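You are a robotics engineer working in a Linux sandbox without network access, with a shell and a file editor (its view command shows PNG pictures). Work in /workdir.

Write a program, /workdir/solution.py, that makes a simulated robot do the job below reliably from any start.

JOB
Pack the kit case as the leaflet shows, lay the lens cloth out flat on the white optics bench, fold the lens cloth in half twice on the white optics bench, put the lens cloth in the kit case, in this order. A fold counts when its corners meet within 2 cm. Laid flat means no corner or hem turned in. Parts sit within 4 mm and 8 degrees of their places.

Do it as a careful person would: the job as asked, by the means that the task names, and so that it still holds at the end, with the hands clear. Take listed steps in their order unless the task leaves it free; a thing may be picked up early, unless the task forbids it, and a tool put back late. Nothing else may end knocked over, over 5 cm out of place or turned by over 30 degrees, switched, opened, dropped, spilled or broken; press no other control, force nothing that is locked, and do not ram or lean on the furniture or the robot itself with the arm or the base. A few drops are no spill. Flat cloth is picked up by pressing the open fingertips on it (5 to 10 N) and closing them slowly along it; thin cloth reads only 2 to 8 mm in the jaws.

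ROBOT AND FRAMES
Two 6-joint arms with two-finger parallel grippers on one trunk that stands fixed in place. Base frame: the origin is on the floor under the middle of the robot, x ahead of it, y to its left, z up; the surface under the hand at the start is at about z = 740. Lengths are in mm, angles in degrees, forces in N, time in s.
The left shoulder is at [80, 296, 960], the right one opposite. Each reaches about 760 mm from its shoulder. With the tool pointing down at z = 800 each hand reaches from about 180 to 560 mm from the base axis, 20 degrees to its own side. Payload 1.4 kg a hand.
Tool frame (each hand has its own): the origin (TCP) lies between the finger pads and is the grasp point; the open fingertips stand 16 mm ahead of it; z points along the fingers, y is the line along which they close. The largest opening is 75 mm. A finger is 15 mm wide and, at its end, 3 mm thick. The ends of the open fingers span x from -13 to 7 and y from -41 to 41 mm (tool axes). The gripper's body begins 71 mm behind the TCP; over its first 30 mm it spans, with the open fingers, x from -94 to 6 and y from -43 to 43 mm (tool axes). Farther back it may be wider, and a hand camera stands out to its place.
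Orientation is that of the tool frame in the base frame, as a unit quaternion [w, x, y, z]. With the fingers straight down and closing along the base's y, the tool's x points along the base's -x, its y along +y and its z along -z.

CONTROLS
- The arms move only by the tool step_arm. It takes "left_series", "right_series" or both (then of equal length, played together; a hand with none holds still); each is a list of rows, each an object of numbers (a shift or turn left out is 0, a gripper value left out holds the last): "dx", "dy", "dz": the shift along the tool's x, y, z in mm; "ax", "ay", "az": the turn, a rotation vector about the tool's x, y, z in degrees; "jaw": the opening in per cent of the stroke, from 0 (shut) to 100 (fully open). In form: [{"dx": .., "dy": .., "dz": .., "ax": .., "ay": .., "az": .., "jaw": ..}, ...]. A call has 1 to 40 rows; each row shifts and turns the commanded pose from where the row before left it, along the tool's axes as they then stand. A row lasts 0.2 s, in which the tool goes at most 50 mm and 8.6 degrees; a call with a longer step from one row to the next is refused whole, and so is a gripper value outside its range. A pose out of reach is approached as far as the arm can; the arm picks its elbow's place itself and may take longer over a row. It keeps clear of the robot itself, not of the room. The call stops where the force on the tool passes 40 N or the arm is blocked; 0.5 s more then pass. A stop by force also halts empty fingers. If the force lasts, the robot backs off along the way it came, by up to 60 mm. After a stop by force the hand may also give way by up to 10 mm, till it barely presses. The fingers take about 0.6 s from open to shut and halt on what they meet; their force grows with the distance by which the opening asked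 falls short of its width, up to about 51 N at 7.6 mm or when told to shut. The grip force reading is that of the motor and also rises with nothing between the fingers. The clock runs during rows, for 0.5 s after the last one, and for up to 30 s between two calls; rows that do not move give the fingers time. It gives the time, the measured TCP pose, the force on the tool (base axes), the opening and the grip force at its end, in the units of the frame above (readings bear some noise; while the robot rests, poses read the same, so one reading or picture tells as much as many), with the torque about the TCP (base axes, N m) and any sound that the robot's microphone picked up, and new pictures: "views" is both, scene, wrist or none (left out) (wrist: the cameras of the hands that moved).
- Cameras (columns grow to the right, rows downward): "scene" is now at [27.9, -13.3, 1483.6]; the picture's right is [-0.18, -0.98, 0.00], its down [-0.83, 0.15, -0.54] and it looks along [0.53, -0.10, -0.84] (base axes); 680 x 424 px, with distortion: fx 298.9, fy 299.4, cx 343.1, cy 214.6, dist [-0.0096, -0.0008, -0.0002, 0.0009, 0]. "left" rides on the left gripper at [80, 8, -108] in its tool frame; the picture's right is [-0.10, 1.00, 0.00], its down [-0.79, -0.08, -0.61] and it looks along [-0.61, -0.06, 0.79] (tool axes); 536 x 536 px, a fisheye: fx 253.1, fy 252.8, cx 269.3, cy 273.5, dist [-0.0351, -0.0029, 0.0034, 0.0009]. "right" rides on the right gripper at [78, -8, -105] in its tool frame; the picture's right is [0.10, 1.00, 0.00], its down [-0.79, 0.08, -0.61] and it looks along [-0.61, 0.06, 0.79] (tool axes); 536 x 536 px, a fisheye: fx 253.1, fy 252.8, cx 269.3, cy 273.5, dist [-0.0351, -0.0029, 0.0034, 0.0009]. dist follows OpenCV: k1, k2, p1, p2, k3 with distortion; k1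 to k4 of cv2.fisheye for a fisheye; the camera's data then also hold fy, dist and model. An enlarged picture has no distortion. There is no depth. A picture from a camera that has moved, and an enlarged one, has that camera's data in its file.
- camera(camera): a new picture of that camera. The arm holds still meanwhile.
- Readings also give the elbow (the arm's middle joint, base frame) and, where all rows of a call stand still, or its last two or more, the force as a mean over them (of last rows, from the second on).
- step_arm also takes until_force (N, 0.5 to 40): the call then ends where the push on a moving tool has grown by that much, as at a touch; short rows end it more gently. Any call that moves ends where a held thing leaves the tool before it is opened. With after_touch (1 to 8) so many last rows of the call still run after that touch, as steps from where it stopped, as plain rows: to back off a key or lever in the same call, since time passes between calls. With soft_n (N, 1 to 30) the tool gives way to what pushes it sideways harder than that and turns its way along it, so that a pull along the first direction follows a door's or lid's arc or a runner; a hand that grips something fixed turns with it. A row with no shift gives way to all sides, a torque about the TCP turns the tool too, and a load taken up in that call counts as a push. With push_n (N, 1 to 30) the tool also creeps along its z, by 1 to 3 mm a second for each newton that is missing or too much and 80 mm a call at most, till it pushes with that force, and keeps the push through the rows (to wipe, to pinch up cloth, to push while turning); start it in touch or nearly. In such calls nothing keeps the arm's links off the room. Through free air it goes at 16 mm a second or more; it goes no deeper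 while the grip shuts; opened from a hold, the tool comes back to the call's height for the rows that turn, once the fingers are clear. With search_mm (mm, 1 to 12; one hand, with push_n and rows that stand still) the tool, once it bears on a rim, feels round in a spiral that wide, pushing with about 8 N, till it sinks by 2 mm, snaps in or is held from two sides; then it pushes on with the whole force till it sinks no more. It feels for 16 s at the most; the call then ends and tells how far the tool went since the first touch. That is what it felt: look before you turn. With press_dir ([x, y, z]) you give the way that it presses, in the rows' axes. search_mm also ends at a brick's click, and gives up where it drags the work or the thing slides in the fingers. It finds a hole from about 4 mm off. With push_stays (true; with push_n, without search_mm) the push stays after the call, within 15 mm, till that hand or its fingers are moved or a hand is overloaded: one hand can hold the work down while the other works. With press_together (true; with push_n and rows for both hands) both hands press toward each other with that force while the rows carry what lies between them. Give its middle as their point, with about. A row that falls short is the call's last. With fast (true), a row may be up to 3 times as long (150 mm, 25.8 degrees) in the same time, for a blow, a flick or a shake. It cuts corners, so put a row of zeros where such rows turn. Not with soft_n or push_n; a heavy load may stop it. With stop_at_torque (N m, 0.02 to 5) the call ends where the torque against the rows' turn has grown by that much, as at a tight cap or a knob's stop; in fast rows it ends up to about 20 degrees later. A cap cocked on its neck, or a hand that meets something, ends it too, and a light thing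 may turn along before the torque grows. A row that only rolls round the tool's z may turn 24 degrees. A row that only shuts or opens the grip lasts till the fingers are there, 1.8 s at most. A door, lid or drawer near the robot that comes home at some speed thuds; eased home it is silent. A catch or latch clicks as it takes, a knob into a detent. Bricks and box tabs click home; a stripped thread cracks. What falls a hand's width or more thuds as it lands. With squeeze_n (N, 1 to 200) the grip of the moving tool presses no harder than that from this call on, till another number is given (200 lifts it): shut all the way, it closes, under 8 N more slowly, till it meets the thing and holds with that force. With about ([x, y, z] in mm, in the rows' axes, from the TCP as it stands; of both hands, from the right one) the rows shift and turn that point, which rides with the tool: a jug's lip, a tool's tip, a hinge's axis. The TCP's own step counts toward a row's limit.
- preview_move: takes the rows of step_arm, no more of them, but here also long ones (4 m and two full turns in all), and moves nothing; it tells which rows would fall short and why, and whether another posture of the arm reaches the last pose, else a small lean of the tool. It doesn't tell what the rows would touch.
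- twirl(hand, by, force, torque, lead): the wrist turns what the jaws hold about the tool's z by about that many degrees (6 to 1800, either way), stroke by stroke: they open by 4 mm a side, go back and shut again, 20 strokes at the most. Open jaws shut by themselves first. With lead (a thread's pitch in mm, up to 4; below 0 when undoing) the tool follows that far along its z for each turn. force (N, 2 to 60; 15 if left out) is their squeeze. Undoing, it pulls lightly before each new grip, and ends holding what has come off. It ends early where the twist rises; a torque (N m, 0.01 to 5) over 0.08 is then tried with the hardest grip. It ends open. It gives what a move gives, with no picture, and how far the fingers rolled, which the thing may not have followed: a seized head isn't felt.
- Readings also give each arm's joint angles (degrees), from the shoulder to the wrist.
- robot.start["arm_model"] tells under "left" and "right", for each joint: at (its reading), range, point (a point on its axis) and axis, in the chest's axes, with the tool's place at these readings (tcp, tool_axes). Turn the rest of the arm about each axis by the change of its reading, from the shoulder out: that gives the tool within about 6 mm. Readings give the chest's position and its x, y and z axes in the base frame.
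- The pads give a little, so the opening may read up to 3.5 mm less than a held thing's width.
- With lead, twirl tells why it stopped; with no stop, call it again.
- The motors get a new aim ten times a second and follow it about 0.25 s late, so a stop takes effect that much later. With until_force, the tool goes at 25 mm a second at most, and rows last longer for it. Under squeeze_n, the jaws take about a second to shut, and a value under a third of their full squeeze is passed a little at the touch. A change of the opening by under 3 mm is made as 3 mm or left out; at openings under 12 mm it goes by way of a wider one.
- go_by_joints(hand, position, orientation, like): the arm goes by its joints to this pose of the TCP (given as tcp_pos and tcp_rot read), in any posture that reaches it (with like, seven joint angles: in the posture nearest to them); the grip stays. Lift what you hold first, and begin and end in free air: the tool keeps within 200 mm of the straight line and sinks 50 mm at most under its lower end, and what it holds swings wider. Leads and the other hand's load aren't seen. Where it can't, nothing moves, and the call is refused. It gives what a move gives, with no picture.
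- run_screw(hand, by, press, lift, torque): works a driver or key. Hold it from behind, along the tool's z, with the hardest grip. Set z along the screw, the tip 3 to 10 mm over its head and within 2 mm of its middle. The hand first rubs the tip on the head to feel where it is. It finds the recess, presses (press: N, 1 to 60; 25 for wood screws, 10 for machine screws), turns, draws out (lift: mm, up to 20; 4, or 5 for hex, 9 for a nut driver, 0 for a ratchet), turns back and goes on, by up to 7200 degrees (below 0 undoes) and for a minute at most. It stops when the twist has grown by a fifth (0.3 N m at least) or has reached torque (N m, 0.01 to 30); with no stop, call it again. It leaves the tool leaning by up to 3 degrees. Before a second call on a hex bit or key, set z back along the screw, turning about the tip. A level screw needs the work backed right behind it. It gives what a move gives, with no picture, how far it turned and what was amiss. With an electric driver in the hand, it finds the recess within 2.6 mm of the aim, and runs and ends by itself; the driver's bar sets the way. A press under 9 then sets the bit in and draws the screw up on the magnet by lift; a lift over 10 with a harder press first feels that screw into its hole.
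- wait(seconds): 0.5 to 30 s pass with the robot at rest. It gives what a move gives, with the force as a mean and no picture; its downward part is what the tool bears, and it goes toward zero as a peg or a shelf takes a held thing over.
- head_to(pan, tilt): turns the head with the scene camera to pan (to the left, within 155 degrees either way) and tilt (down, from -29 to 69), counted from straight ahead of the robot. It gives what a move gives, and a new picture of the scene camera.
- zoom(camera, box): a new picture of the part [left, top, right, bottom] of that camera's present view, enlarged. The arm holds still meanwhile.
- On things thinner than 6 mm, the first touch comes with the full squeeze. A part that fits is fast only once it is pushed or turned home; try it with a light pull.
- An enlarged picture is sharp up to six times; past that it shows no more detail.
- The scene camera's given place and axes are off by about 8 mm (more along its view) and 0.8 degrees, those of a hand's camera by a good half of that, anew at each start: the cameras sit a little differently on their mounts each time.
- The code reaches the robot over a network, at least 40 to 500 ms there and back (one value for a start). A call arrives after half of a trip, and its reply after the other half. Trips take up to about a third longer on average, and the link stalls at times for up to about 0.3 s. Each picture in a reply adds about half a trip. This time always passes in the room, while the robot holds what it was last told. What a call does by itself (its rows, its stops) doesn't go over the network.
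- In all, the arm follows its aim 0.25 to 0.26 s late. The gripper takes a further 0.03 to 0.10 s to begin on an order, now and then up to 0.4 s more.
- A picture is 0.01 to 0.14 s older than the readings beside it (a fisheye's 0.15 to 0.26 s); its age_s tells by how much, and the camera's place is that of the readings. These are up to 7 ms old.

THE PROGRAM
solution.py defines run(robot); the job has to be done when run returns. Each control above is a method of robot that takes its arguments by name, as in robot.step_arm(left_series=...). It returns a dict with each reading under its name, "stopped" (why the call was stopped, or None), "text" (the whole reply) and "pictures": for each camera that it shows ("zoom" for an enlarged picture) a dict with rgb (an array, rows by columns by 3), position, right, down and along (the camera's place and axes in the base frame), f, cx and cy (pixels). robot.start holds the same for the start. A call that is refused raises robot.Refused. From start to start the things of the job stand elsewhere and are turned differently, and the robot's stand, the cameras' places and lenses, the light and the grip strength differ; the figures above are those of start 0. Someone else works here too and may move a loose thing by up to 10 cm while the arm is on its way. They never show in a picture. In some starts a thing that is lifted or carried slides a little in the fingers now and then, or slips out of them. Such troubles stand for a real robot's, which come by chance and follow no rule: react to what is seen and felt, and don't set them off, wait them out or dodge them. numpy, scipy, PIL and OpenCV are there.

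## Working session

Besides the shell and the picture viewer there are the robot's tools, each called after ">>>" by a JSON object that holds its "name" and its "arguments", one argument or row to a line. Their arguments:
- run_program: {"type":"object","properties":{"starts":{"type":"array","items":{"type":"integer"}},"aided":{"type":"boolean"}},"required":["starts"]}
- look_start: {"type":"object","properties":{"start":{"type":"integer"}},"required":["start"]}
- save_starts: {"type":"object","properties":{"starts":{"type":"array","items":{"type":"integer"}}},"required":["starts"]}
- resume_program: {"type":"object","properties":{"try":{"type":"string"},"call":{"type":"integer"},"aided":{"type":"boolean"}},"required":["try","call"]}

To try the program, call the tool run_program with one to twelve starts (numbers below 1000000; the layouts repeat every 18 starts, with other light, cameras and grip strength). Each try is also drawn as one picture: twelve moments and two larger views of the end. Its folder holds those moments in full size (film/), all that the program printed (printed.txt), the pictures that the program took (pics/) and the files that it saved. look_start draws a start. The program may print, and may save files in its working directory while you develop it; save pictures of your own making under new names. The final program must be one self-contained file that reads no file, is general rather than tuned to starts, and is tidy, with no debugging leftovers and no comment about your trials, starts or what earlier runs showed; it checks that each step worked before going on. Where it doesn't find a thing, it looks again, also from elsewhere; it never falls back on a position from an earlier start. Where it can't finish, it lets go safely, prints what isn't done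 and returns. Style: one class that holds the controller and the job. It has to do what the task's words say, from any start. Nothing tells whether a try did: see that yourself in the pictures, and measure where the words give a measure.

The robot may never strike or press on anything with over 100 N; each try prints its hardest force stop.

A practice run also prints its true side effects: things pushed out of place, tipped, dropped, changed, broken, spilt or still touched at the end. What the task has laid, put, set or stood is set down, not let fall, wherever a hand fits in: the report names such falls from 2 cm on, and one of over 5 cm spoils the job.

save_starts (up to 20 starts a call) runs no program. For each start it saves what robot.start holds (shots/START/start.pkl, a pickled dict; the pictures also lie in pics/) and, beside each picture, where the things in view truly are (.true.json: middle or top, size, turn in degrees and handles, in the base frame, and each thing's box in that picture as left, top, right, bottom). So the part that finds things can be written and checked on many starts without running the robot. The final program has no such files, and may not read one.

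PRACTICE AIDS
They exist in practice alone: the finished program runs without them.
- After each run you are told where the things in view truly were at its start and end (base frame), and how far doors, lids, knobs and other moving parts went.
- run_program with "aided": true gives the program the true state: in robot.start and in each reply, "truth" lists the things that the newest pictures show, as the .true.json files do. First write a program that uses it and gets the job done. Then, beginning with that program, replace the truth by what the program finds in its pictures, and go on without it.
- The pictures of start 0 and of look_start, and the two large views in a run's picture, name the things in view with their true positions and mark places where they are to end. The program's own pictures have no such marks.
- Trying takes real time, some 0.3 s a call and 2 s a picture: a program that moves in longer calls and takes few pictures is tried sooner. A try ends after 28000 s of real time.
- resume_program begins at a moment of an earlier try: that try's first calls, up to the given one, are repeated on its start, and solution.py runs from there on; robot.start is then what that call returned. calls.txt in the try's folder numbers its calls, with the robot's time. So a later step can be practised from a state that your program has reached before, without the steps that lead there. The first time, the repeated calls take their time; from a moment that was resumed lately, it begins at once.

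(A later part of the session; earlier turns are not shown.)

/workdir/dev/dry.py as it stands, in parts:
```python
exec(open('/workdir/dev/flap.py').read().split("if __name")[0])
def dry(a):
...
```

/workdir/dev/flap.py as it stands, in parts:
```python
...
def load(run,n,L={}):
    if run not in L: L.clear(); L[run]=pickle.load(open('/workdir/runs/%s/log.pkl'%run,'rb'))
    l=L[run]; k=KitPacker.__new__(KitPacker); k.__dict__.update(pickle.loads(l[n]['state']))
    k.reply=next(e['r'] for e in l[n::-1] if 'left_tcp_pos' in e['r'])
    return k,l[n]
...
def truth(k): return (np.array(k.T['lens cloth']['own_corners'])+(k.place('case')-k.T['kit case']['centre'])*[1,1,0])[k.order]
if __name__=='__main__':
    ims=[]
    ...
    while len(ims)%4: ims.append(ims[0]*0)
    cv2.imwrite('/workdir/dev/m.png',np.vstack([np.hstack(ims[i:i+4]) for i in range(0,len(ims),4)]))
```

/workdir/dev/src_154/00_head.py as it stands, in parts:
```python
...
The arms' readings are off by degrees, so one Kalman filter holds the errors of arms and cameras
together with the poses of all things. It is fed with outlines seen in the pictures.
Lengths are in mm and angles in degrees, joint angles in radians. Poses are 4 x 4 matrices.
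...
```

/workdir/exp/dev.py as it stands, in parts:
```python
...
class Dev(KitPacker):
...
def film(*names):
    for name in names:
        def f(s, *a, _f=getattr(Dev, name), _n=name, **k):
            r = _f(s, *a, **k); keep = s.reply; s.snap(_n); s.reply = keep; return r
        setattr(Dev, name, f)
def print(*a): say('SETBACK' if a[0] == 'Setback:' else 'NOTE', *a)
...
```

```bash
cd /workdir && sed -n '/def best_guess/,/def look_for/p' src/30_find.py; sed -n '/^def lying/,/^def [a-z]*(.*/p;/^def girth/,/^$/p' src/00_head.py | head -30; cat > dev/pics.py <<'E'
exec(open('/workdir/dev/flap.py').read().split("if __name")[0])
ims=[]
for a in sys.argv[1:]:
    run,n=a.split('@'); k,e=load(run.replace('_','_start'),int(n))
    for key,p in e['r']['pictures'].items():
        im=p['rgb'][...,::-1]; im=cv2.resize(im,(im.shape[1]*400//im.shape[0],400)); cv2.putText(im,a,(5,20),0,.6,(255,0,0),2); ims.append(im)
cv2.imwrite('/workdir/dev/m.png',np.hstack(ims))
E
python3 dev/pics.py 154_122@52 154_122@53; ls runs/154_start120/film | tail -3; python3 - <<'E'
import cv2,glob,numpy as np
a=cv2.imread('/workdir/dev/m.png'); f=cv2.imread('/workdir/runs/154_start120/film.png'); print(f.shape); f=f[-f.shape[0]*2//5:]; f=cv2.resize(f,(a.shape[1],f.shape[0]*a.shape[1]//f.shape[1])); cv2.imwrite('/workdir/dev/m.png',np.vstack([a,f]))
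E
```

```text
    def best_guess(self, view, name, guesses):
        """Fits a part to a picture from several guesses. Gives the best share of its outline, and the belief with it."""
        trials = []
        for guess in guesses:
            self.put(name, *guess)
            before = self.belief()
            trials.append((self.observe(view, [name], 3).get(name, 0), self.belief()))
            self.restore(before)
        return max(trials, key=lambda trial: trial[0])

    def find_part(self, name):
        """Looks for a part, standing or fallen over, and checks its outline in an enlarged picture."""
        seat = self.seat(name) if name in self.handled else None
        for spot in self.spot(name)[:4] + ([] if seat is None else [apply(seat, HEIGHT[name] * UP)]):
            foot = self.ground(spot)
            view = self.close_up(foot + box((-50, 50), (-50, 50), (0, 50)))
            guesses = [(frame(foot, turn(yaw * UP)), [5, 5, 0, 0, 0, 15 * (name == "camera")])
                       for yaw in ((0, 30, 60) if name == "camera" else (0,))]
            if seat is not None and length((foot - seat[:3, 3])[:2]) < 45:
                cocked = [seat @ frame(3 * toward(way) + UP, turn(20 * toward(way + 90))) for way in range(0, 360, 72)]
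                guesses += [(pose, [3, 3, 2, 6, 6, 1], SEATS[name][0]) for pose in [seat] + cocked]
            elif self.handled and name not in CAPS:
                middle = self.on_level(view, self.project(view, spot), foot[2] + WIDTH[name] / 2)
                guesses += [(frame(middle - HEIGHT[name] / 2 * toward(yaw), tool_axes(yaw, 90)), [0, 5, 5, 12, 0, 0])
                            for yaw in range(0, 360, 30)]
            share, belief = self.best_guess(view, name, guesses)
            if share > 0.76:
                self.restore(belief)
                return True
        self.things.pop(name, None)
        return False

    def find_case(self):
        case, _ = self.find_pattern(CASE_PRINT, np.array([178, 135, 30]), np.array([-1, 0, 0]))
        view = self.close_up(apply(case, 1.25 * SHAPES["case"][0]))
        if "case" in self.things and self.observe(view, ["case"]).get("case", 0) > 0.7:
            return True
        self.put("case", case, [6, 6, 0, 0, 0, 3])
        return self.observe(view, ["case"], 4).get("case", 0) > 0.6

    def look_for(self, *names):
def lying(pose):
    return pose[2, 2] < 0.7


def ring(radius, z):
def girth(name, in_hand):
    """How far a part holds the fingers apart, if it is at this pose in the tool frame."""
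    return HEIGHT[name] if abs(in_hand[1, 2]) > 0.7 else WIDTH[name]

09_156s.png
10_187s.png
11_204s.png
(1000, 1280, 3)
```

View /workdir/dev/m.png

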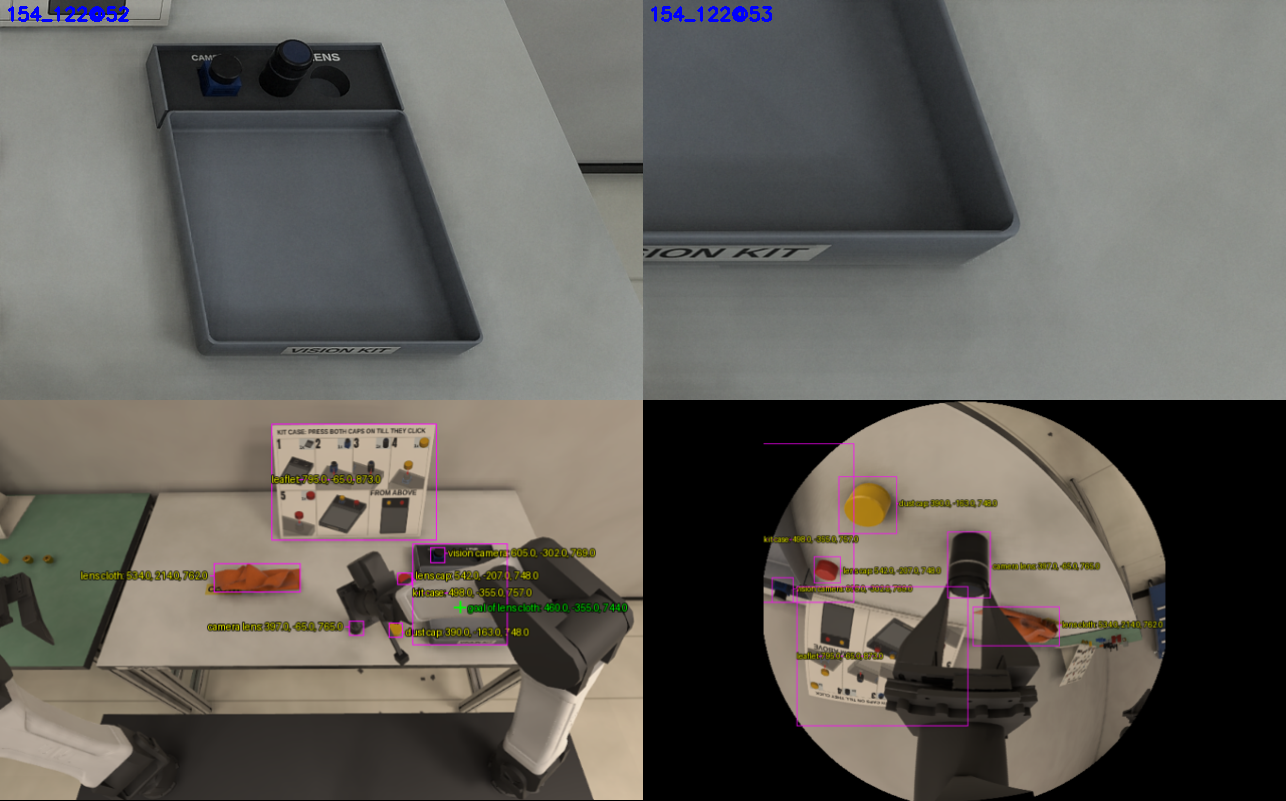

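```bash
cd /workdir && sed -n '/def spot/,/def best_guess/p' src/30_find.py; sed -n '/^def coloured/,/^def sample/p' src/00_head.py | head -32; sed -n '/def put(/,$p' src/10_core.py | sed -n '/def outline\|def edges\|def silhouette/,$p' | head -150
```

```text
    def spot(self, name):
        """Places where the scene picture shows something like this part, the likeliest first."""
        points = self.ground(grid(np.arange(190, 860, 3), np.arange(-720, 720, 3))) + 0.6 * HEIGHT[name] * UP
        pixels = self.project(self.scene, points)
        like, blue, dark = (sample(coloured(self.scene, key), pixels, 0) for key in (name, "camera", "lens"))
        free = np.all([length((points - self.place(other))[..., :2]) > 28 * (other != name) for other in self.things], 0)
        like = like if name in CAPS else free & (blue | dark)
        gaudy = free & sample(self.scene["hsv"][1] > 0.3, pixels, 0) & ~like
        score = blur(like, 2.5) - 1.5 * blur(like, 10) - blur(gaudy, 10)
        peaks = (score == ndimage.maximum_filter(score, 13)) & (score > 0.12) & in_picture(self.scene, pixels)
        score += blur(blue, 5) * {"camera": 2, "lens": -1}.get(name, 0)
        spots = points[peaks][np.argsort(-score[peaks])]
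        return [point for point in spots if not self.hidden(self.scene, point)]

    def best_guess(self, view, name, guesses):
def coloured(view, name):
    """Which pixels have the colour of this thing."""
    if "hsv" not in view:
        view["hsv"] = cv2.split(cv2.cvtColor(blur(view["rgb"] / 255.0, 0.6), cv2.COLOR_RGB2HSV))
    hue, saturation, value = view["hsv"]
    if name in HUES:
        return (np.abs(wrap(hue - HUES[name][0])) < HUES[name][1]) & (saturation > 0.42) & (value > 0.1)
    white = np.percentile(value[::4, ::4], 85)
    return value < 0.36 * white if name == "lens" else (value > 0.6 * white) & (saturation < 0.27)


def grid(xs, ys, z=BENCH):
    return np.stack(np.meshgrid(xs, ys, [z], indexing="ij"), -1)[:, :, 0].astype(float)


def silhouette(corners):
    """The corners of a convex piece that lie on its outline as seen from the origin, in order."""
    axis = unit(unit(corners).mean(0))
    right = unit(np.cross([0.01, 1, 0.02], axis))
    flat = np.c_[corners @ right, corners @ np.cross(axis, right)] / np.maximum(corners @ axis, 1)[:, None]
    return cv2.convexHull((1000 * flat).astype(np.float32), returnPoints=False)[:, 0]


def beyond_outline(rim, rays):
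    """The angle (radians) by which rays pass outside of an outline; below 0 they hit the piece."""
    return -(rays @ unit(np.cross(rim, np.roll(rim, -1, 0))).T).min(-1)


    def outline_marks(rim):
        sides = np.roll(rim, -1, 0) - rim
        run = np.r_[0, np.cumsum(length(sides))]
        marks = np.arange(0.5, run[-1], 2.5)
        return [(rim[i] + unit(sides[i]) * (mark - run[i]), unit(sides[i]), "dark")
                for mark, i in zip(marks, np.searchsorted(run, marks) - 1)]

    def outline(self, view, names, mean):
        """Points on the free edges of these things: owner, place and tangent in its frame, kind of edge."""
        from_base = inverse(self.eye(view, mean))
        rims = []
        for name in list(self.things) + list(SIDE):
            relative = from_base @ self.pose(name, mean)
            for number, piece in enumerate(self.pieces(name)):
                rims.append((name, number, relative, piece[silhouette(apply(relative, piece))]))
        bulk = [apply(inverse(self.eye(view)), piece) for piece in self.robot_bulk(view["camera"])]
        screens = [(name, apply(relative, rim)) for name, _, relative, rim in rims]
        screens += [(None, piece[silhouette(piece)]) for piece in bulk]
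        columns = []
        for index, (name, number, relative, rim) in enumerate(rims):
            if name not in names:
                continue
            eye = inverse(relative)[:3, 3]
            marks = self.case_marks(eye, view["f"]) if name == "case" else self.outline_marks(rim)
            if name == "lens":
                marks += self.lens_marks(eye, self.things[name][0] in SIDE)
            points, along, kind = map(np.array, zip(*marks))
            seen, kind = apply(relative, points), kind.astype("U5")
            free = in_picture(view, to_pixels(view, seen))
            for other, (screen_name, screen) in enumerate(screens):
                apart = beyond_outline(screen, unit(seen)) > 3 / view["f"]
                if name in CAPS and screen_name in ("case", CAPS[name]):
                    kind[~apart] = "warm"
                elif name in PARTS and screen_name == "case":
                    apart |= self.things[name][0] is None and self.over_tray(self.place(name))
                    kind[~apart & ((name, number) == ("camera", 0))] = "blue"
                    free &= apart | (kind != "dark") & (apply(self.pose(name, mean), points)[:, 2] > BENCH + FOAM)
                elif other != index:
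                    free &= apart
            columns.append((np.full(free.sum(), names.index(name)), points[free], along[free], kind[free]))
        return [np.concatenate(column) for column in zip(*columns)]

    @staticmethod
    def shades(view):
        """For each kind of edge an image that rises outward across it, or peaks on it if it is a ridge."""
        if "shades" not in view:
            light = blur((view["rgb"] / 255.0) ** 2.2, 0.7)
            light /= np.percentile(light[::4, ::4], 90, axis=(0, 1)).astype(np.float32) + 1e-3
            red, _, blue = cv2.split(light)
            view["shades"] = {"dark": light.min(2), "ridge": np.sqrt(light.min(2) + 0.01), "warm": blue - red,
                              "blue": 2 * blur(np.sqrt(red + 0.05) - np.sqrt(blue + 0.05), 0.7)}
        return view["shades"]

    def find_edges(self, view, pixels, normals, kind, reach):
        """How far along each normal the nearest strong edge of its kind lies, and whether there is one."""
        steps = np.arange(-reach.max() - 4, reach.max() + 4.1, 0.5)
        track = pixels[:, None] + normals[:, None] * steps[:, None]
        profile = np.zeros(track.shape[:2])
        for key, image in self.shades(view).items():
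            profile[kind == key] = sample(image, track[kind == key])
        inner, middle, outer = profile[:, :-12], profile[:, 6:-6], profile[:, 12:]
        strength = profile[:, 8:-4] - profile[:, 4:-8]
        strength = np.where(kind[:, None] == "ridge", 1.5 * (middle - np.maximum(inner, outer)), strength)
        steps = steps[6:-6]
        near = np.exp(-0.5 * (steps / (1.3 * reach[:, None])) ** 2) * (np.abs(steps) <= reach[:, None])
        best, rows = np.clip(np.argmax(strength * near, 1), 1, len(steps) - 2), np.arange(len(pixels))
        before, peak, after = (strength[rows, best + i] for i in (-1, 0, 1))
        fraction = np.clip(0.25 * (before - after) / np.minimum(before - 2 * peak + after, -1e-6), -0.5, 0.5)
        clear = (kind != "dark") | (outer[rows, best] > 1.5 * inner[rows, best])
        return steps[best] + fraction, clear & (peak > 0.04)

    def match(self, view, names, terms, start, reaches):
        """Pulls the outlines onto the picture's edges, searching less widely each round."""
        def relatives(mean):
            from_base = inverse(self.eye(view, mean))
            return np.array([(from_base @ self.pose(name, mean))[:3] for name in names])

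        def moved(step):
            mean = self.mean.copy()
            mean[terms] += step
            return mean

        prior = self.cov[np.ix_(terms, terms)]
        stiffness = np.linalg.inv(prior + 1e-9 * np.eye(len(terms)))
        step = start
        slopes = np.array([relatives(moved(step + 0.01 * e)) for e in np.eye(len(terms))])
        slopes = (slopes - relatives(moved(step))) / 0.01
        for number, widest in enumerate(reaches):
            if number % 2 == 0:
                owner, places, tangents, kind = self.outline(view, names, moved(step))
                if len(owner) < 6:
                    return None
                places = np.c_[places, np.ones(len(owner))]
                shifts = np.einsum("tnij,nj->nit", slopes[:, owner], places)
            relative = relatives(moved(step))[owner]
            seen = np.einsum("nij,nj->ni", relative, places)
            pixels = to_pixels(view, seen)
            lens = np.stack([to_pixels(view, seen + 0.01 * e) - pixels for e in np.eye(3)], -1) / 0.01
            normals = unit(np.einsum("nij,njk,nk->ni", lens, relative[:, :, :3], tangents))[:, ::-1] * [1, -1]
            flow = lens @ shifts
            jacobian = np.einsum("ni,nit->nt", normals, flow)
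            noise = np.hypot(0.5, 0.45 * view["f"] / length(seen))
            spread = np.sqrt(((jacobian @ prior) * jacobian).sum(1))
            reach = np.minimum(3 * spread, widest) + 2.5 * noise
            offset, found = self.find_edges(view, pixels, normals, kind, reach)
            for _ in range(4):
                weight = found / (1 + (offset / (0.4 * reach)) ** 2) ** 2 / (0.7 * reach) ** 2
                information = jacobian.T @ (jacobian * weight[:, None])
                change = np.linalg.solve(information + stiffness, jacobian.T @ (weight * offset) - stiffness @ step)
                step, offset = step + change, offset - jacobian @ change
        hit = found & (np.abs(offset) < 1.3 * noise)
        counts = {name: (int(hit[owner == i].sum()), int((owner == i).sum())) for i, name in enumerate(names)}
        return dict(step=step, information=information, counts=counts, pixels=pixels, normals=normals, flow=flow,
                    kind=kind, score=hit.sum() - 0.3 * (~hit).sum() - 0.3 * step @ stiffness @ step)

    def likely_starts(self, view, terms, fit, count):
        """Draws from the filter's doubt the steps that lay the outlines best on the blurred picture."""
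        values, vectors = np.linalg.eigh(self.cov[np.ix_(terms, terms)])
        steps = 1.2 * (self.random.normal(size=(3000, len(terms))) * np.sqrt(np.maximum(values, 0))) @ vectors.T
        pixels = fit["pixels"][::2] + np.einsum("nit,st->sni", fit["flow"][::2], steps)
        across = 5 * fit["normals"][::2]
        image = blur(self.shades(view)["dark"], 4)
        score = np.clip(sample(image, pixels + across, 0) - sample(image, pixels - across, 0), -0.1, 0.3).sum(1)
        return steps[np.argsort(-score)[:count]]

    def observe(self, view, names=None, starts=0):
        """Fits the outlines of things to a picture and updates the filter.

        Returns for each thing in view the share of its outline that was found. Things that do not
        fit are left out of the update. With starts, that many other first guesses are tried too.
        """
        own = [view["camera"]] if view["camera"] in SIDE else []
        names = list(self.things if names is None else names)
        names += [hand for hand in own if self.reply[hand + "_grip_force"] < 5]
        shares = {}
        while names:
            terms = set(self.slots[view["camera"] + " mount"])
            terms = sorted(terms.union(*(self.terms(name) for name in names + own)))
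            guesses = [np.zeros(len(terms))]
            if starts:
                first = self.match(view, names, terms, guesses[0], (0,))
                guesses += list(self.likely_starts(view, terms, first, starts)) if first else []
            fits = [self.match(view, names, terms, guess, (14, 10, 6, 3, 1, 0, 0)) for guess in guesses]
            fit = max(filter(None, fits), key=lambda f: f["score"], default=None)
            if fit is None:
                break
            shares.update({name: hits / count for name, (hits, count) in fit["counts"].items() if count >= 8})
            wrong = [name for name in names if shares.get(name, 1) < 0.45]
            if not wrong:
                self.absorb(terms, fit["step"], fit["information"])
```

```bash
cd /workdir; wc -l src/*.py; cat dev/mk.sh
```

```text
  305 src/00_head.py
  379 src/10_core.py
  147 src/20_motion.py
  134 src/30_find.py
  270 src/40_pack.py
  112 src/50_see_cloth.py
  125 src/60_cloth.py
  140 src/70_spread.py
  151 src/80_fold.py
   42 src/90_run.py
 1805 total
#!/bin/bash
cd /workdir; echo 0 > /tmp/variant; if [ $# = 0 ]; then cat src/[0-9]*.py > solution.py; else cat src/[0-9]*.py exp/dev.py "$@" > solution.py; fi; python3 -m py_compile solution.py; python3 -m pyflakes solution.py 2>/dev/null | grep -v redefin | head
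cd /tmp && python3 - <<'P'
import runpy,re
g=runpy.run_path('/workdir/solution.py'); s=open('/workdir/solution.py').read()
assigned=set(re.findall(r'self\.(\w+)',' '.join(l.rsplit(' = ',1)[0] for l in s.split('\n') if ' = ' in l and l.strip().startswith('self.'))))
print('loads; unknown:',sorted(a for a in set(re.findall(r'self\.(\w+)',s)) if not hasattr(g['KitPacker'],a) and a not in assigned))
P
```

```bash
cd /workdir; cat src/30_find.py src/40_pack.py
```

```text
    # ------------------------------------------------------------------ finding things

    def find_pattern(self, pattern, corner, down):
        """The pose on the bench in which a brightness pattern fits the scene best, and its correlation.

        In the thing's own frame, the pattern's rows begin at corner and follow each other along down.
        """
        shades = np.array([list(map(float, row)) for row in pattern.split()])
        rows, columns = np.indices(shades.shape).reshape(2, -1, 1) + 0.5
        cells = corner + 30 * rows * down - 30 * columns * np.array([0, 1, 0])
        shades = unit(shades.ravel() - shades.mean())
        image = blur(self.scene["rgb"].min(2), 2.5)
        best = (-1, np.array([550, 0, BENCH]), 0)
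        for step, count, yaws in ((16, 20, (-20, -7, 7, 20)), (3, 6, range(-8, 9, 2))):
            _, middle, facing = best
            spots = middle + grid(np.arange(-count, count), np.arange(-2 * count, 2 * count), 0).reshape(-1, 3) * step
            for yaw in facing + np.array(yaws):
                seen = sample(image, self.project(self.scene, spots[:, None] + cells @ turn(UP * yaw).T))
                seen -= seen.mean(1, keepdims=True)
                score = seen @ shades / np.hypot(length(seen), 8 * np.sqrt(len(cells)))
                best = max(best, (score.max(), spots[score.argmax()], yaw), key=lambda entry: entry[0])
        return frame(best[1], turn(UP * best[2])), best[0]

    def find_front_edge(self):
        """Walks from the case toward the robot till the bench's white ends."""
        case = self.place("case")
        view = self.close_up(box((150, case[0]), (case[1] + 150, case[1] + 600), (BENCH,)))
        xs = np.arange(case[0], 150, -1.0)
        pixels = self.project(view, grid(xs, case[1] + np.arange(150, 600, 5)))
        pixels = pixels[:, ~sample(coloured(view, "cloth"), pixels, 0).any(0)]
        profile = np.percentile(sample(view["rgb"].min(2), pixels), 70, axis=1)
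        return xs[5 + np.argmax(np.r_[profile[5:-1] < 0.8 * profile[:-6], True])]

    def spot(self, name):
        """Places where the scene picture shows something like this part, the likeliest first."""
        points = self.ground(grid(np.arange(190, 860, 3), np.arange(-720, 720, 3))) + 0.6 * HEIGHT[name] * UP
        pixels = self.project(self.scene, points)
        like, blue, dark = (sample(coloured(self.scene, key), pixels, 0) for key in (name, "camera", "lens"))
        free = np.all([length((points - self.place(other))[..., :2]) > 28 * (other != name) for other in self.things], 0)
        like = like if name in CAPS else free & (blue | dark)
        gaudy = free & sample(self.scene["hsv"][1] > 0.3, pixels, 0) & ~like
        score = blur(like, 2.5) - 1.5 * blur(like, 10) - blur(gaudy, 10)
        peaks = (score == ndimage.maximum_filter(score, 13)) & (score > 0.12) & in_picture(self.scene, pixels)
        score += blur(blue, 5) * {"camera": 2, "lens": -1}.get(name, 0)
        spots = points[peaks][np.argsort(-score[peaks])]
        return [point for point in spots if not self.hidden(self.scene, point)]

    def best_guess(self, view, name, guesses):
        """Fits a part to a picture from several guesses. Gives the best share of its outline, and the belief with it."""
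        trials = []
        for guess in guesses:
            self.put(name, *guess)
            before = self.belief()
            trials.append((self.observe(view, [name], 3).get(name, 0), self.belief()))
            self.restore(before)
        return max(trials, key=lambda trial: trial[0])

    def find_part(self, name):
        """Looks for a part, standing or fallen over, and checks its outline in an enlarged picture."""
        seat = self.seat(name) if name in self.handled else None
        for spot in self.spot(name)[:4] + ([] if seat is None else [apply(seat, HEIGHT[name] * UP)]):
            foot = self.ground(spot)
            view = self.close_up(foot + box((-50, 50), (-50, 50), (0, 50)))
            guesses = [(frame(foot, turn(yaw * UP)), [5, 5, 0, 0, 0, 15 * (name == "camera")])
                       for yaw in ((0, 30, 60) if name == "camera" else (0,))]
            if seat is not None and length((foot - seat[:3, 3])[:2]) < 45:
                cocked = [seat @ frame(3 * toward(way) + UP, turn(20 * toward(way + 90))) for way in range(0, 360, 72)]
                guesses += [(pose, [3, 3, 2, 6, 6, 1], SEATS[name][0]) for pose in [seat] + cocked]
            elif self.handled and name not in CAPS:
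                middle = self.on_level(view, self.project(view, spot), foot[2] + WIDTH[name] / 2)
                guesses += [(frame(middle - HEIGHT[name] / 2 * toward(yaw), tool_axes(yaw, 90)), [0, 5, 5, 12, 0, 0])
                            for yaw in range(0, 360, 30)]
            share, belief = self.best_guess(view, name, guesses)
            if share > 0.76:
                self.restore(belief)
                return True
        self.things.pop(name, None)
        return False

    def find_case(self):
        case, _ = self.find_pattern(CASE_PRINT, np.array([178, 135, 30]), np.array([-1, 0, 0]))
        view = self.close_up(apply(case, 1.25 * SHAPES["case"][0]))
        if "case" in self.things and self.observe(view, ["case"]).get("case", 0) > 0.7:
            return True
        self.put("case", case, [6, 6, 0, 0, 0, 3])
        return self.observe(view, ["case"], 4).get("case", 0) > 0.6

    def look_for(self, *names):
        """Finds the leaflet, the case and these parts, turning the head elsewhere if need be."""
        self.park(SIDE)
        missing = ["case", *names]
        for aside in (0, -250, 250, -100):
            self.face([480, aside, BENCH])
            leaflet, fit = self.find_pattern(LEAFLET_PRINT, 298 * LEAFLET_SLOPE + [0, 210, 0], -LEAFLET_SLOPE)
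            if fit > 0.6:
                self.leaflet = leaflet
            if self.leaflet is not None and self.find_case():
                missing = [name for name in missing if name != "case" and not self.find_part(name)]
            if not missing:
                return
        raise Setback("not found: " + ", ".join(missing))

    def survey(self):
        """Finds all things and learns the errors of both arms."""
        self.look_for(*PARTS)
        for hand in SIDE:
            self.park(set(SIDE) - {hand})
            self.calibrate(hand)
        self.look_for()
        self.front_edge = self.find_front_edge()

    def calibrate(self, hand):
        """Shows a hand's camera the things from several poses, from which the filter learns the arm's errors."""
        side = SIDE[hand]
        middle = np.mean([self.place(name) for name in self.things], 0)
        middle[0] = min(middle[0], self.leaflet[0, 3] - 80, 480)
        bearing = heading(middle - SHOULDER * [1, side, 1])
        known = 0
        for back, height, swing, tilt, roll in ((110, 900, 0, 10, 0), (130, 870, 40, 20, 0), (60, 870, -20, 25, 12),
                                                (150, 850, 10, 0, -12), (50, 920, 45, 15, 10)):
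            yaw = bearing + side * swing
            pose = frame(at_height(middle - back * toward(yaw), height), tool_axes(yaw, tilt, roll))
            while slack(hand, pose) < 20 and pose[0, 3] > 250:
                pose = shifted(pose, -10 * toward(bearing))
            view = self.view(self.travel({hand: [pose]}, views="wrist"), hand)
            before = self.belief()
            shares = self.observe(view, starts=6 if known < 2 else 2)
            if known or sum(shares.get(name, 0) > 0.7 for name in self.things) >= min(3, len(self.things)):
                known += 1
            else:
                self.restore(before)
        if known < 2:
            raise Setback("the %s hand's camera did not recognise the things" % hand)

    # ------------------------------------------------------------------ packing the parts

    def seat(self, name):
        base, place = SEATS[name]
        return self.pose(base) @ frame(place)

    def off_seat(self, name):
        return length(apply(self.pose(name), HEIGHT[name] * UP) - apply(self.seat(name), HEIGHT[name] * UP))

    def holding(self, name, goal):
        """The pose of the hand that holds a part when the part is at the goal."""
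        return goal @ inverse(self.pose(name)) @ self.pose(self.things[name][0])

    def ease(self, hand, pose, body, ignore):
        """How comfortably a hand gets down to this pose; below 0 it cannot."""
        leeway = min(self.leeway(hand, pose), self.leeway(hand, shifted(pose, 60 * UP)))
        if leeway < 0 or apply(pose, body)[:, 2].min() < BENCH:
            return -1
        room = min(self.clearance(apply(pose, body) + lift * UP, ignore) for lift in (0, 25, 60))
        swing = abs(wrap(heading(pose[:3, 1]) - 90 - np.degrees(joints(hand, pose)[0])))
        return -1 if room < 1 else 100 + min(leeway, 30) + 4 * min(room, 12) - 0.3 * swing

    def best_turn(self, hand, name, in_hand, goal):
        """The goal, turned as the part's symmetry allows so that it suits the hand best, and how well it does."""
        body, ignore = self.hand_points(hand, girth(name, in_hand) + 14), (name, "case", SEATS[name][0])
        step = 360 if lying(goal) else 90 if name == "camera" else 15
        goals = [frame(goal[:3, 3], turn(yaw * UP) @ goal[:3, :3]) for yaw in range(0, 360, step)]
        scores = [self.ease(hand, option @ inverse(in_hand), body, ignore) for option in goals]
        return goals[np.argmax(scores)], max(scores)

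    def grasps(self, name):
        """Tool poses, each with its tilt, in which the fingers fit round a part."""
        part = self.pose(name)
        if lying(part):
            yaws, tilts = heading(part[:3, 2]) + np.arange(0, 360, 90), (-45, -20, 0, 20, 32, 45)
        else:
            yaws, tilts = heading(part[:3, 0]) + np.arange(0, 360, 90 if name == "camera" else 15), (-8, 2, 12, 22, 32, 42)
        for yaw, tilt in itertools.product(yaws, tilts):
            axes = tool_axes(yaw, tilt)
            position = apply(part, 26 * lying(part) * UP) - axes @ [-2, 0, 8]
            if not lying(part):
                position[2] = part[2, 3] + (3 if name in CAPS else 25) - (axes @ [7, 0, 16])[2]
            yield frame(position, axes), tilt

    def choose_grasp(self, hand, name, goal):
        """The tool pose in which to grasp a part so that it can be set down at the goal, or None."""
        easiest = {}
        for grasp, tilt in self.grasps(name):
            if slack(hand, grasp) < -19:
                continue
            in_hand = inverse(grasp) @ self.pose(name)
            score = self.ease(hand, grasp, self.hand_points(hand, girth(name, in_hand) + 22), (name,))
            kind = tilt, round(in_hand[0, 2])
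            if score > easiest.get(kind, [0])[0]:
                easiest[kind] = score, grasp
        best, best_score = None, 0
        for (tilt, _), (score, grasp) in easiest.items():
            at_goal = self.best_turn(hand, name, inverse(grasp) @ self.pose(name), goal)[1]
            if at_goal > 0 and score + at_goal - 0.7 * abs(tilt - 12) > best_score:
                best, best_score = grasp, score + at_goal - 0.7 * abs(tilt - 12)
        return best

    def route(self, hand, target, body, ignore, floor):
        """Poses on the straight way to the target, each as low as the things below it and the floor allow."""
        start = self.pose(hand)
        count = int(max(length(np.array(gap(start, target))) / [25, 8])) + 2
        poses = [blend(start, target, share) for share in np.linspace(0, 1, count)]
        heights = []
        for pose in poses:
            points, z = apply(pose, body) - pose[2, 3] * UP, floor
            while self.clearance(points + z * UP, ignore) < 20 and z < floor + 75:
                z += 5
            heights.append(z)
        heights = ndimage.maximum_filter1d(heights, 3)
        poses = [frame(at_height(pose[:3, 3], z), pose[:3, :3]) for pose, z in zip(poses, heights)]
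        for pose in poses[1:-1]:
            while pose[0, 3] > 300 and (self.clearance(apply(pose, body), self.things) < 15 or slack(hand, pose) < -17):
                pose[0, 3] -= 10
        return poses + [target]

    def pick(self, hand, name, grasp):
        """Grasps a part, watching it with the hand's camera on the way down."""
        offset, hover = inverse(self.pose(name)) @ grasp, shifted(grasp, 60 * UP)
        self.girth, self.taken_from = girth(name, inverse(offset)), self.pose(name)
        wide = self.girth + 22
        way = self.route(hand, hover, self.hand_points(hand, wide), (), max(hover[2, 3], min(self.place(hand)[2], 880)))
        for lift in (60, 32, 0):
            target = shifted(self.pose(name) @ offset, lift * UP)
            if lift == 60:
                reply = self.travel({hand: way}, jaw=wide, views="wrist")
            else:
                reply = self.travel({hand: [target]}, pace=10, relative=lift == 0, views="wrist")
            self.doubt(name, [0.7, 0.7, 0, 0, 0, 0])
            if self.observe(self.view(reply, hand), starts=2 * (lift == 60)).get(name, 0) < 0.5:
                raise Setback("the %s is not where it was" % name)
        if self.place(hand)[2] - target[2, 3] > 5:
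            raise Setback("the hand did not get down to the " + name)
        self.grip([hand], self.girth + 12, self.girth + 4, 0, 0, squeeze_n=30)
        if abs(self.opening(hand) - self.girth + 1.5) > 4:
            raise Setback("the %s was not grasped squarely" % name)
        in_hand = inverse(self.pose(hand)) @ self.pose(name)
        in_hand[:3, :3], in_hand[1, 3] = offset[:3, :3].T, -HEIGHT[name] / 2 * offset[2, 1]
        self.put(name, self.pose(hand) @ in_hand, [1.5, 1, 2, 1.5, 1.5, 0.5], hand)
        self.handled.add(name)
        reply = self.rise([hand], self.place(hand)[2] + 15, pace=8, views="wrist")
        self.observe(self.view(reply, hand), starts=2)
        self.check_hold(hand, name)

    def check_hold(self, hand, name):
        if self.opening(hand) < self.girth - 4.5:
            raise Setback("the %s slipped in the fingers" % name)

    def carry(self, hand, name, goal):
        """Carries a part, low over the bench, to a goal pose."""
        in_hand = inverse(self.pose(hand)) @ self.pose(name)
        load = apply(in_hand, np.r_[ring(20, 0), ring(10, 0), ring(20, HEIGHT[name])])
        body = np.r_[self.hand_points(hand, self.girth), load]
        target = self.holding(name, goal)
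        floor = BENCH + 14 - (load @ target[2, :3]).min()
        self.travel({hand: self.route(hand, target, body, (name,), floor)}, pace=26)
        self.check_hold(hand, name)

    def inspect_hold(self, hand, name):
        """Sees from two sides how a part sits in the fingers, and that the case is where it was."""
        for spread in (1, 6):
            self.doubt(name, spread * np.array([1, 1, 1.5, 1.5, 1.5, 0.3]))
            views = self.picture(hand), self.close_up(self.place(name) + box((-70, 70), (-120, 120), (-30, 50)))
            near, far = (self.observe(view, starts=2 * spread) for view in views)
            self.check_hold(hand, name)
            if min(near.get(name, 0), far.get(name, 1), max(near.get("case", 0), far.get("case", 0))) > 0.6:
                return
        raise Setback("the %s or the case is not as expected" % name)

    def touch_down(self, hand, name, goal):
        """Lowers a held part to a pose. Friction bends the way alike each time, so a miss is aimed off."""
        pose, bias = self.holding(name, goal), np.zeros(3)
        for _ in range(5):
            self.go(hand, shifted(pose, bias + 11 * UP), shifted(pose, bias - UP), pace=4)
            self.check_hold(hand, name)
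            miss = (self.place(name) - goal[:3, 3]) * [1, 1, 0]
            if length(miss) < 0.8:
                break
            bias -= 0.7 * miss

    def release(self, hand, name, pose, parent=None):
        self.grip([hand], self.girth + 4, self.girth + 14)
        self.put(name, pose, [1.5, 1.5, 1.5, 2, 2, 2] if parent else [2, 2, 0, 0, 0, 3], parent)
        self.rise([hand], self.place(hand)[2] + 55, pace=12)

    def insert(self, hand, name):
        """Brings a held part over its seat, lowers it in and lets go."""
        goal = self.best_turn(hand, name, inverse(self.pose(hand)) @ self.pose(name), self.seat(name))[0]
        turned, depth, aside = inverse(self.seat(name)) @ goal, DEPTH[name], np.array([0.6 * (name in CAPS), 0, 0])
        self.carry(hand, name, shifted(goal, (depth + 22) * UP))
        for attempt in range(6):
            self.inspect_hold(hand, name)
            goal = self.seat(name) @ turned
            self.touch_down(hand, name, shifted(goal, depth * UP + aside))
            foot = (inverse(self.pose(hand)) @ self.pose(name))[:3, 3]
            home = shifted(self.pose(hand), (goal[2, 3] - self.place(name)[2]) * UP)
            if name in CAPS:
                self.press({hand: shifted(home, [1.2, 0, 2])}, foot, [9, 9, 1])
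                miss = (self.place(name) - goal[:3, 3] - 0.7) * [1, 1, 0]
                if name in self.clicked or length(miss) < 2.3:
                    break
                aside -= 0.7 * miss
            else:
                self.go(hand, shifted(home, (depth - 12) * UP), pace=3, relative=True)
                if self.place(name)[2] - goal[2, 3] < depth - 6:
                    self.go(hand, home, pace=4, relative=True)
                    self.press({hand: home}, foot, [3, 0.5])
                    break
                aside = 1.3 * (attempt > 0) * toward(90 * attempt + 90)
            self.travel({hand: [shifted(home, (depth + 16) * UP)]}, pace=6)
        else:
            raise Setback("the %s did not go in" % name)
        self.check_hold(hand, name)
        self.release(hand, name, goal, SEATS[name][0])

    def press_home(self, name, forces, aside=(0, 0, 0)):
        """Presses on a part's top with shut fingertips, harder and harder, till it clicks."""
        hand, tip = "right", np.array([4, 0, 16])
        top = apply(self.pose(name), HEIGHT[name] * UP) + aside
        for tilt in (10, 15, 20, 25, 30):
            axes = tool_axes(heading(top - SHOULDER * [1, -1, 1]), tilt)
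            pose = frame(top - axes @ tip, axes)
            if self.leeway(hand, pose) > 20:
                break
        self.travel({hand: [shifted(pose, 35 * UP)]}, jaw=0, rest=2)
        self.travel({hand: [shifted(pose, 6 * UP)]}, pace=8, relative=True)
        for force in forces:
            reply = self.press({hand: pose}, tip, [force], rest=1)
            if reply["stopped"] or name in self.clicked:
                break
        if not reply["stopped"]:
            self.press({hand: pose}, tip, [force / 2, 0])
        self.rise([hand], top[2] + 55, pace=12)

    def misfit(self, name):
        """How far a part is seen to be from its seat, in mm."""
        self.doubt(name, [1, 1, 1, 2, 2, 1])
        seat = self.seat(name)[:3, 3]
        axes = tool_axes(heading(seat - SHOULDER * [1, -1, 1]), 22)
        reply = self.travel({"right": [frame(at_height(seat, BENCH + 135), axes)]}, jaw=70, views="wrist")
        views = self.view(reply, "right"), self.close_up(seat + box((-70, 70), (-110, 110), (0, 50)))
        if max([self.observe(view, starts=2).get(name, 0) for view in views]) < 0.6:
            return np.inf
        return self.off_seat(name)

    def free_spot(self, hand, name):
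        """A place on the bench for a part, rather on this hand's side, where the hand can lean either way."""
        spots = grid(np.arange(260, 600, 20), np.arange(-240, 241, 20)).reshape(-1, 3)
        cloth = spots[sample(coloured(self.scene, "cloth"), self.project(self.scene, spots), 0)]
        wish = self.random.normal([390, 90 * SIDE[hand], BENCH], [35, 45, 0])
        def room(spot):
            return min(self.clearance(spot[None], (name,)), length(cloth - spot).min(initial=70), spot[0] - self.front_edge)
        return max(spots, key=lambda spot: room(spot) - 0.3 * length(spot - wish))

    def set_down(self, hand, name, spot):
        """Stands a held part on the bench."""
        goal = self.best_turn(hand, name, inverse(self.pose(hand)) @ self.pose(name), spot)[0]
        self.carry(hand, name, shifted(goal, 14 * UP))
        self.go(hand, self.holding(name, shifted(goal, -3 * UP)), pace=4)
        self.release(hand, name, goal)

    def bring_near(self, name):
        """Stands a part where the right hand gets at it well. If it lies and cannot be stood up at once, it is laid there."""
        part = self.pose(name)
        stances = [frame(axes=turn(yaw * UP)) for yaw in (40, 70, 10, 25, 55, 85)]
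        if lying(part):
            stances += [frame(WIDTH[name] / 2 * UP, turn((yaw - heading(part[:3, 2])) * UP) @ part[:3, :3])
                        for yaw in (180, 140, 220, 100, 260)]
        for stance, hand in itertools.product(stances, ("right", "left")):
            goal = shifted(stance, self.free_spot(hand if lying(part) else "right", name))
            grasp = self.choose_grasp(hand, name, goal)
            if grasp is not None:
                self.park([OTHER[hand]])
                self.pick(hand, name, grasp)
                self.set_down(hand, name, goal)
                return self.look_for(name)
        raise Setback("no hand can grasp the " + name)

    def fetch(self, name):
        """Takes a part into the right hand, in such a way that it can go into its seat."""
        for _ in range(4):
            grasp = None if lying(self.pose(name)) else self.choose_grasp("right", name, self.seat(name))
            if grasp is not None:
                return self.pick("right", name, grasp)
            self.bring_near(name)
        raise Setback("the right hand cannot grasp the " + name)

    def pack(self, name):
        """Gets one part into its seat and sees that it is there."""
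        if name not in self.things:
            self.look_for(name)
        self.at_work = name
        if self.off_seat(name) > 3 and name not in self.clicked:
            self.fetch(name)
            self.insert("right", name)
        misfit = self.misfit(name)
        for attempt in range(3):
            if misfit > 5 or misfit < 3 and (name in self.clicked or name not in CAPS):
                break
            forces = (3, 10, 15, 20, 24, 27) if name in CAPS else (3, 8)
            self.press_home(name, forces, 5 * (attempt > 0) * toward(120 * attempt))
            misfit = self.misfit(name)
        if misfit > 3 and name not in self.clicked:
            raise Setback("the %s is not in its seat" % name)
```

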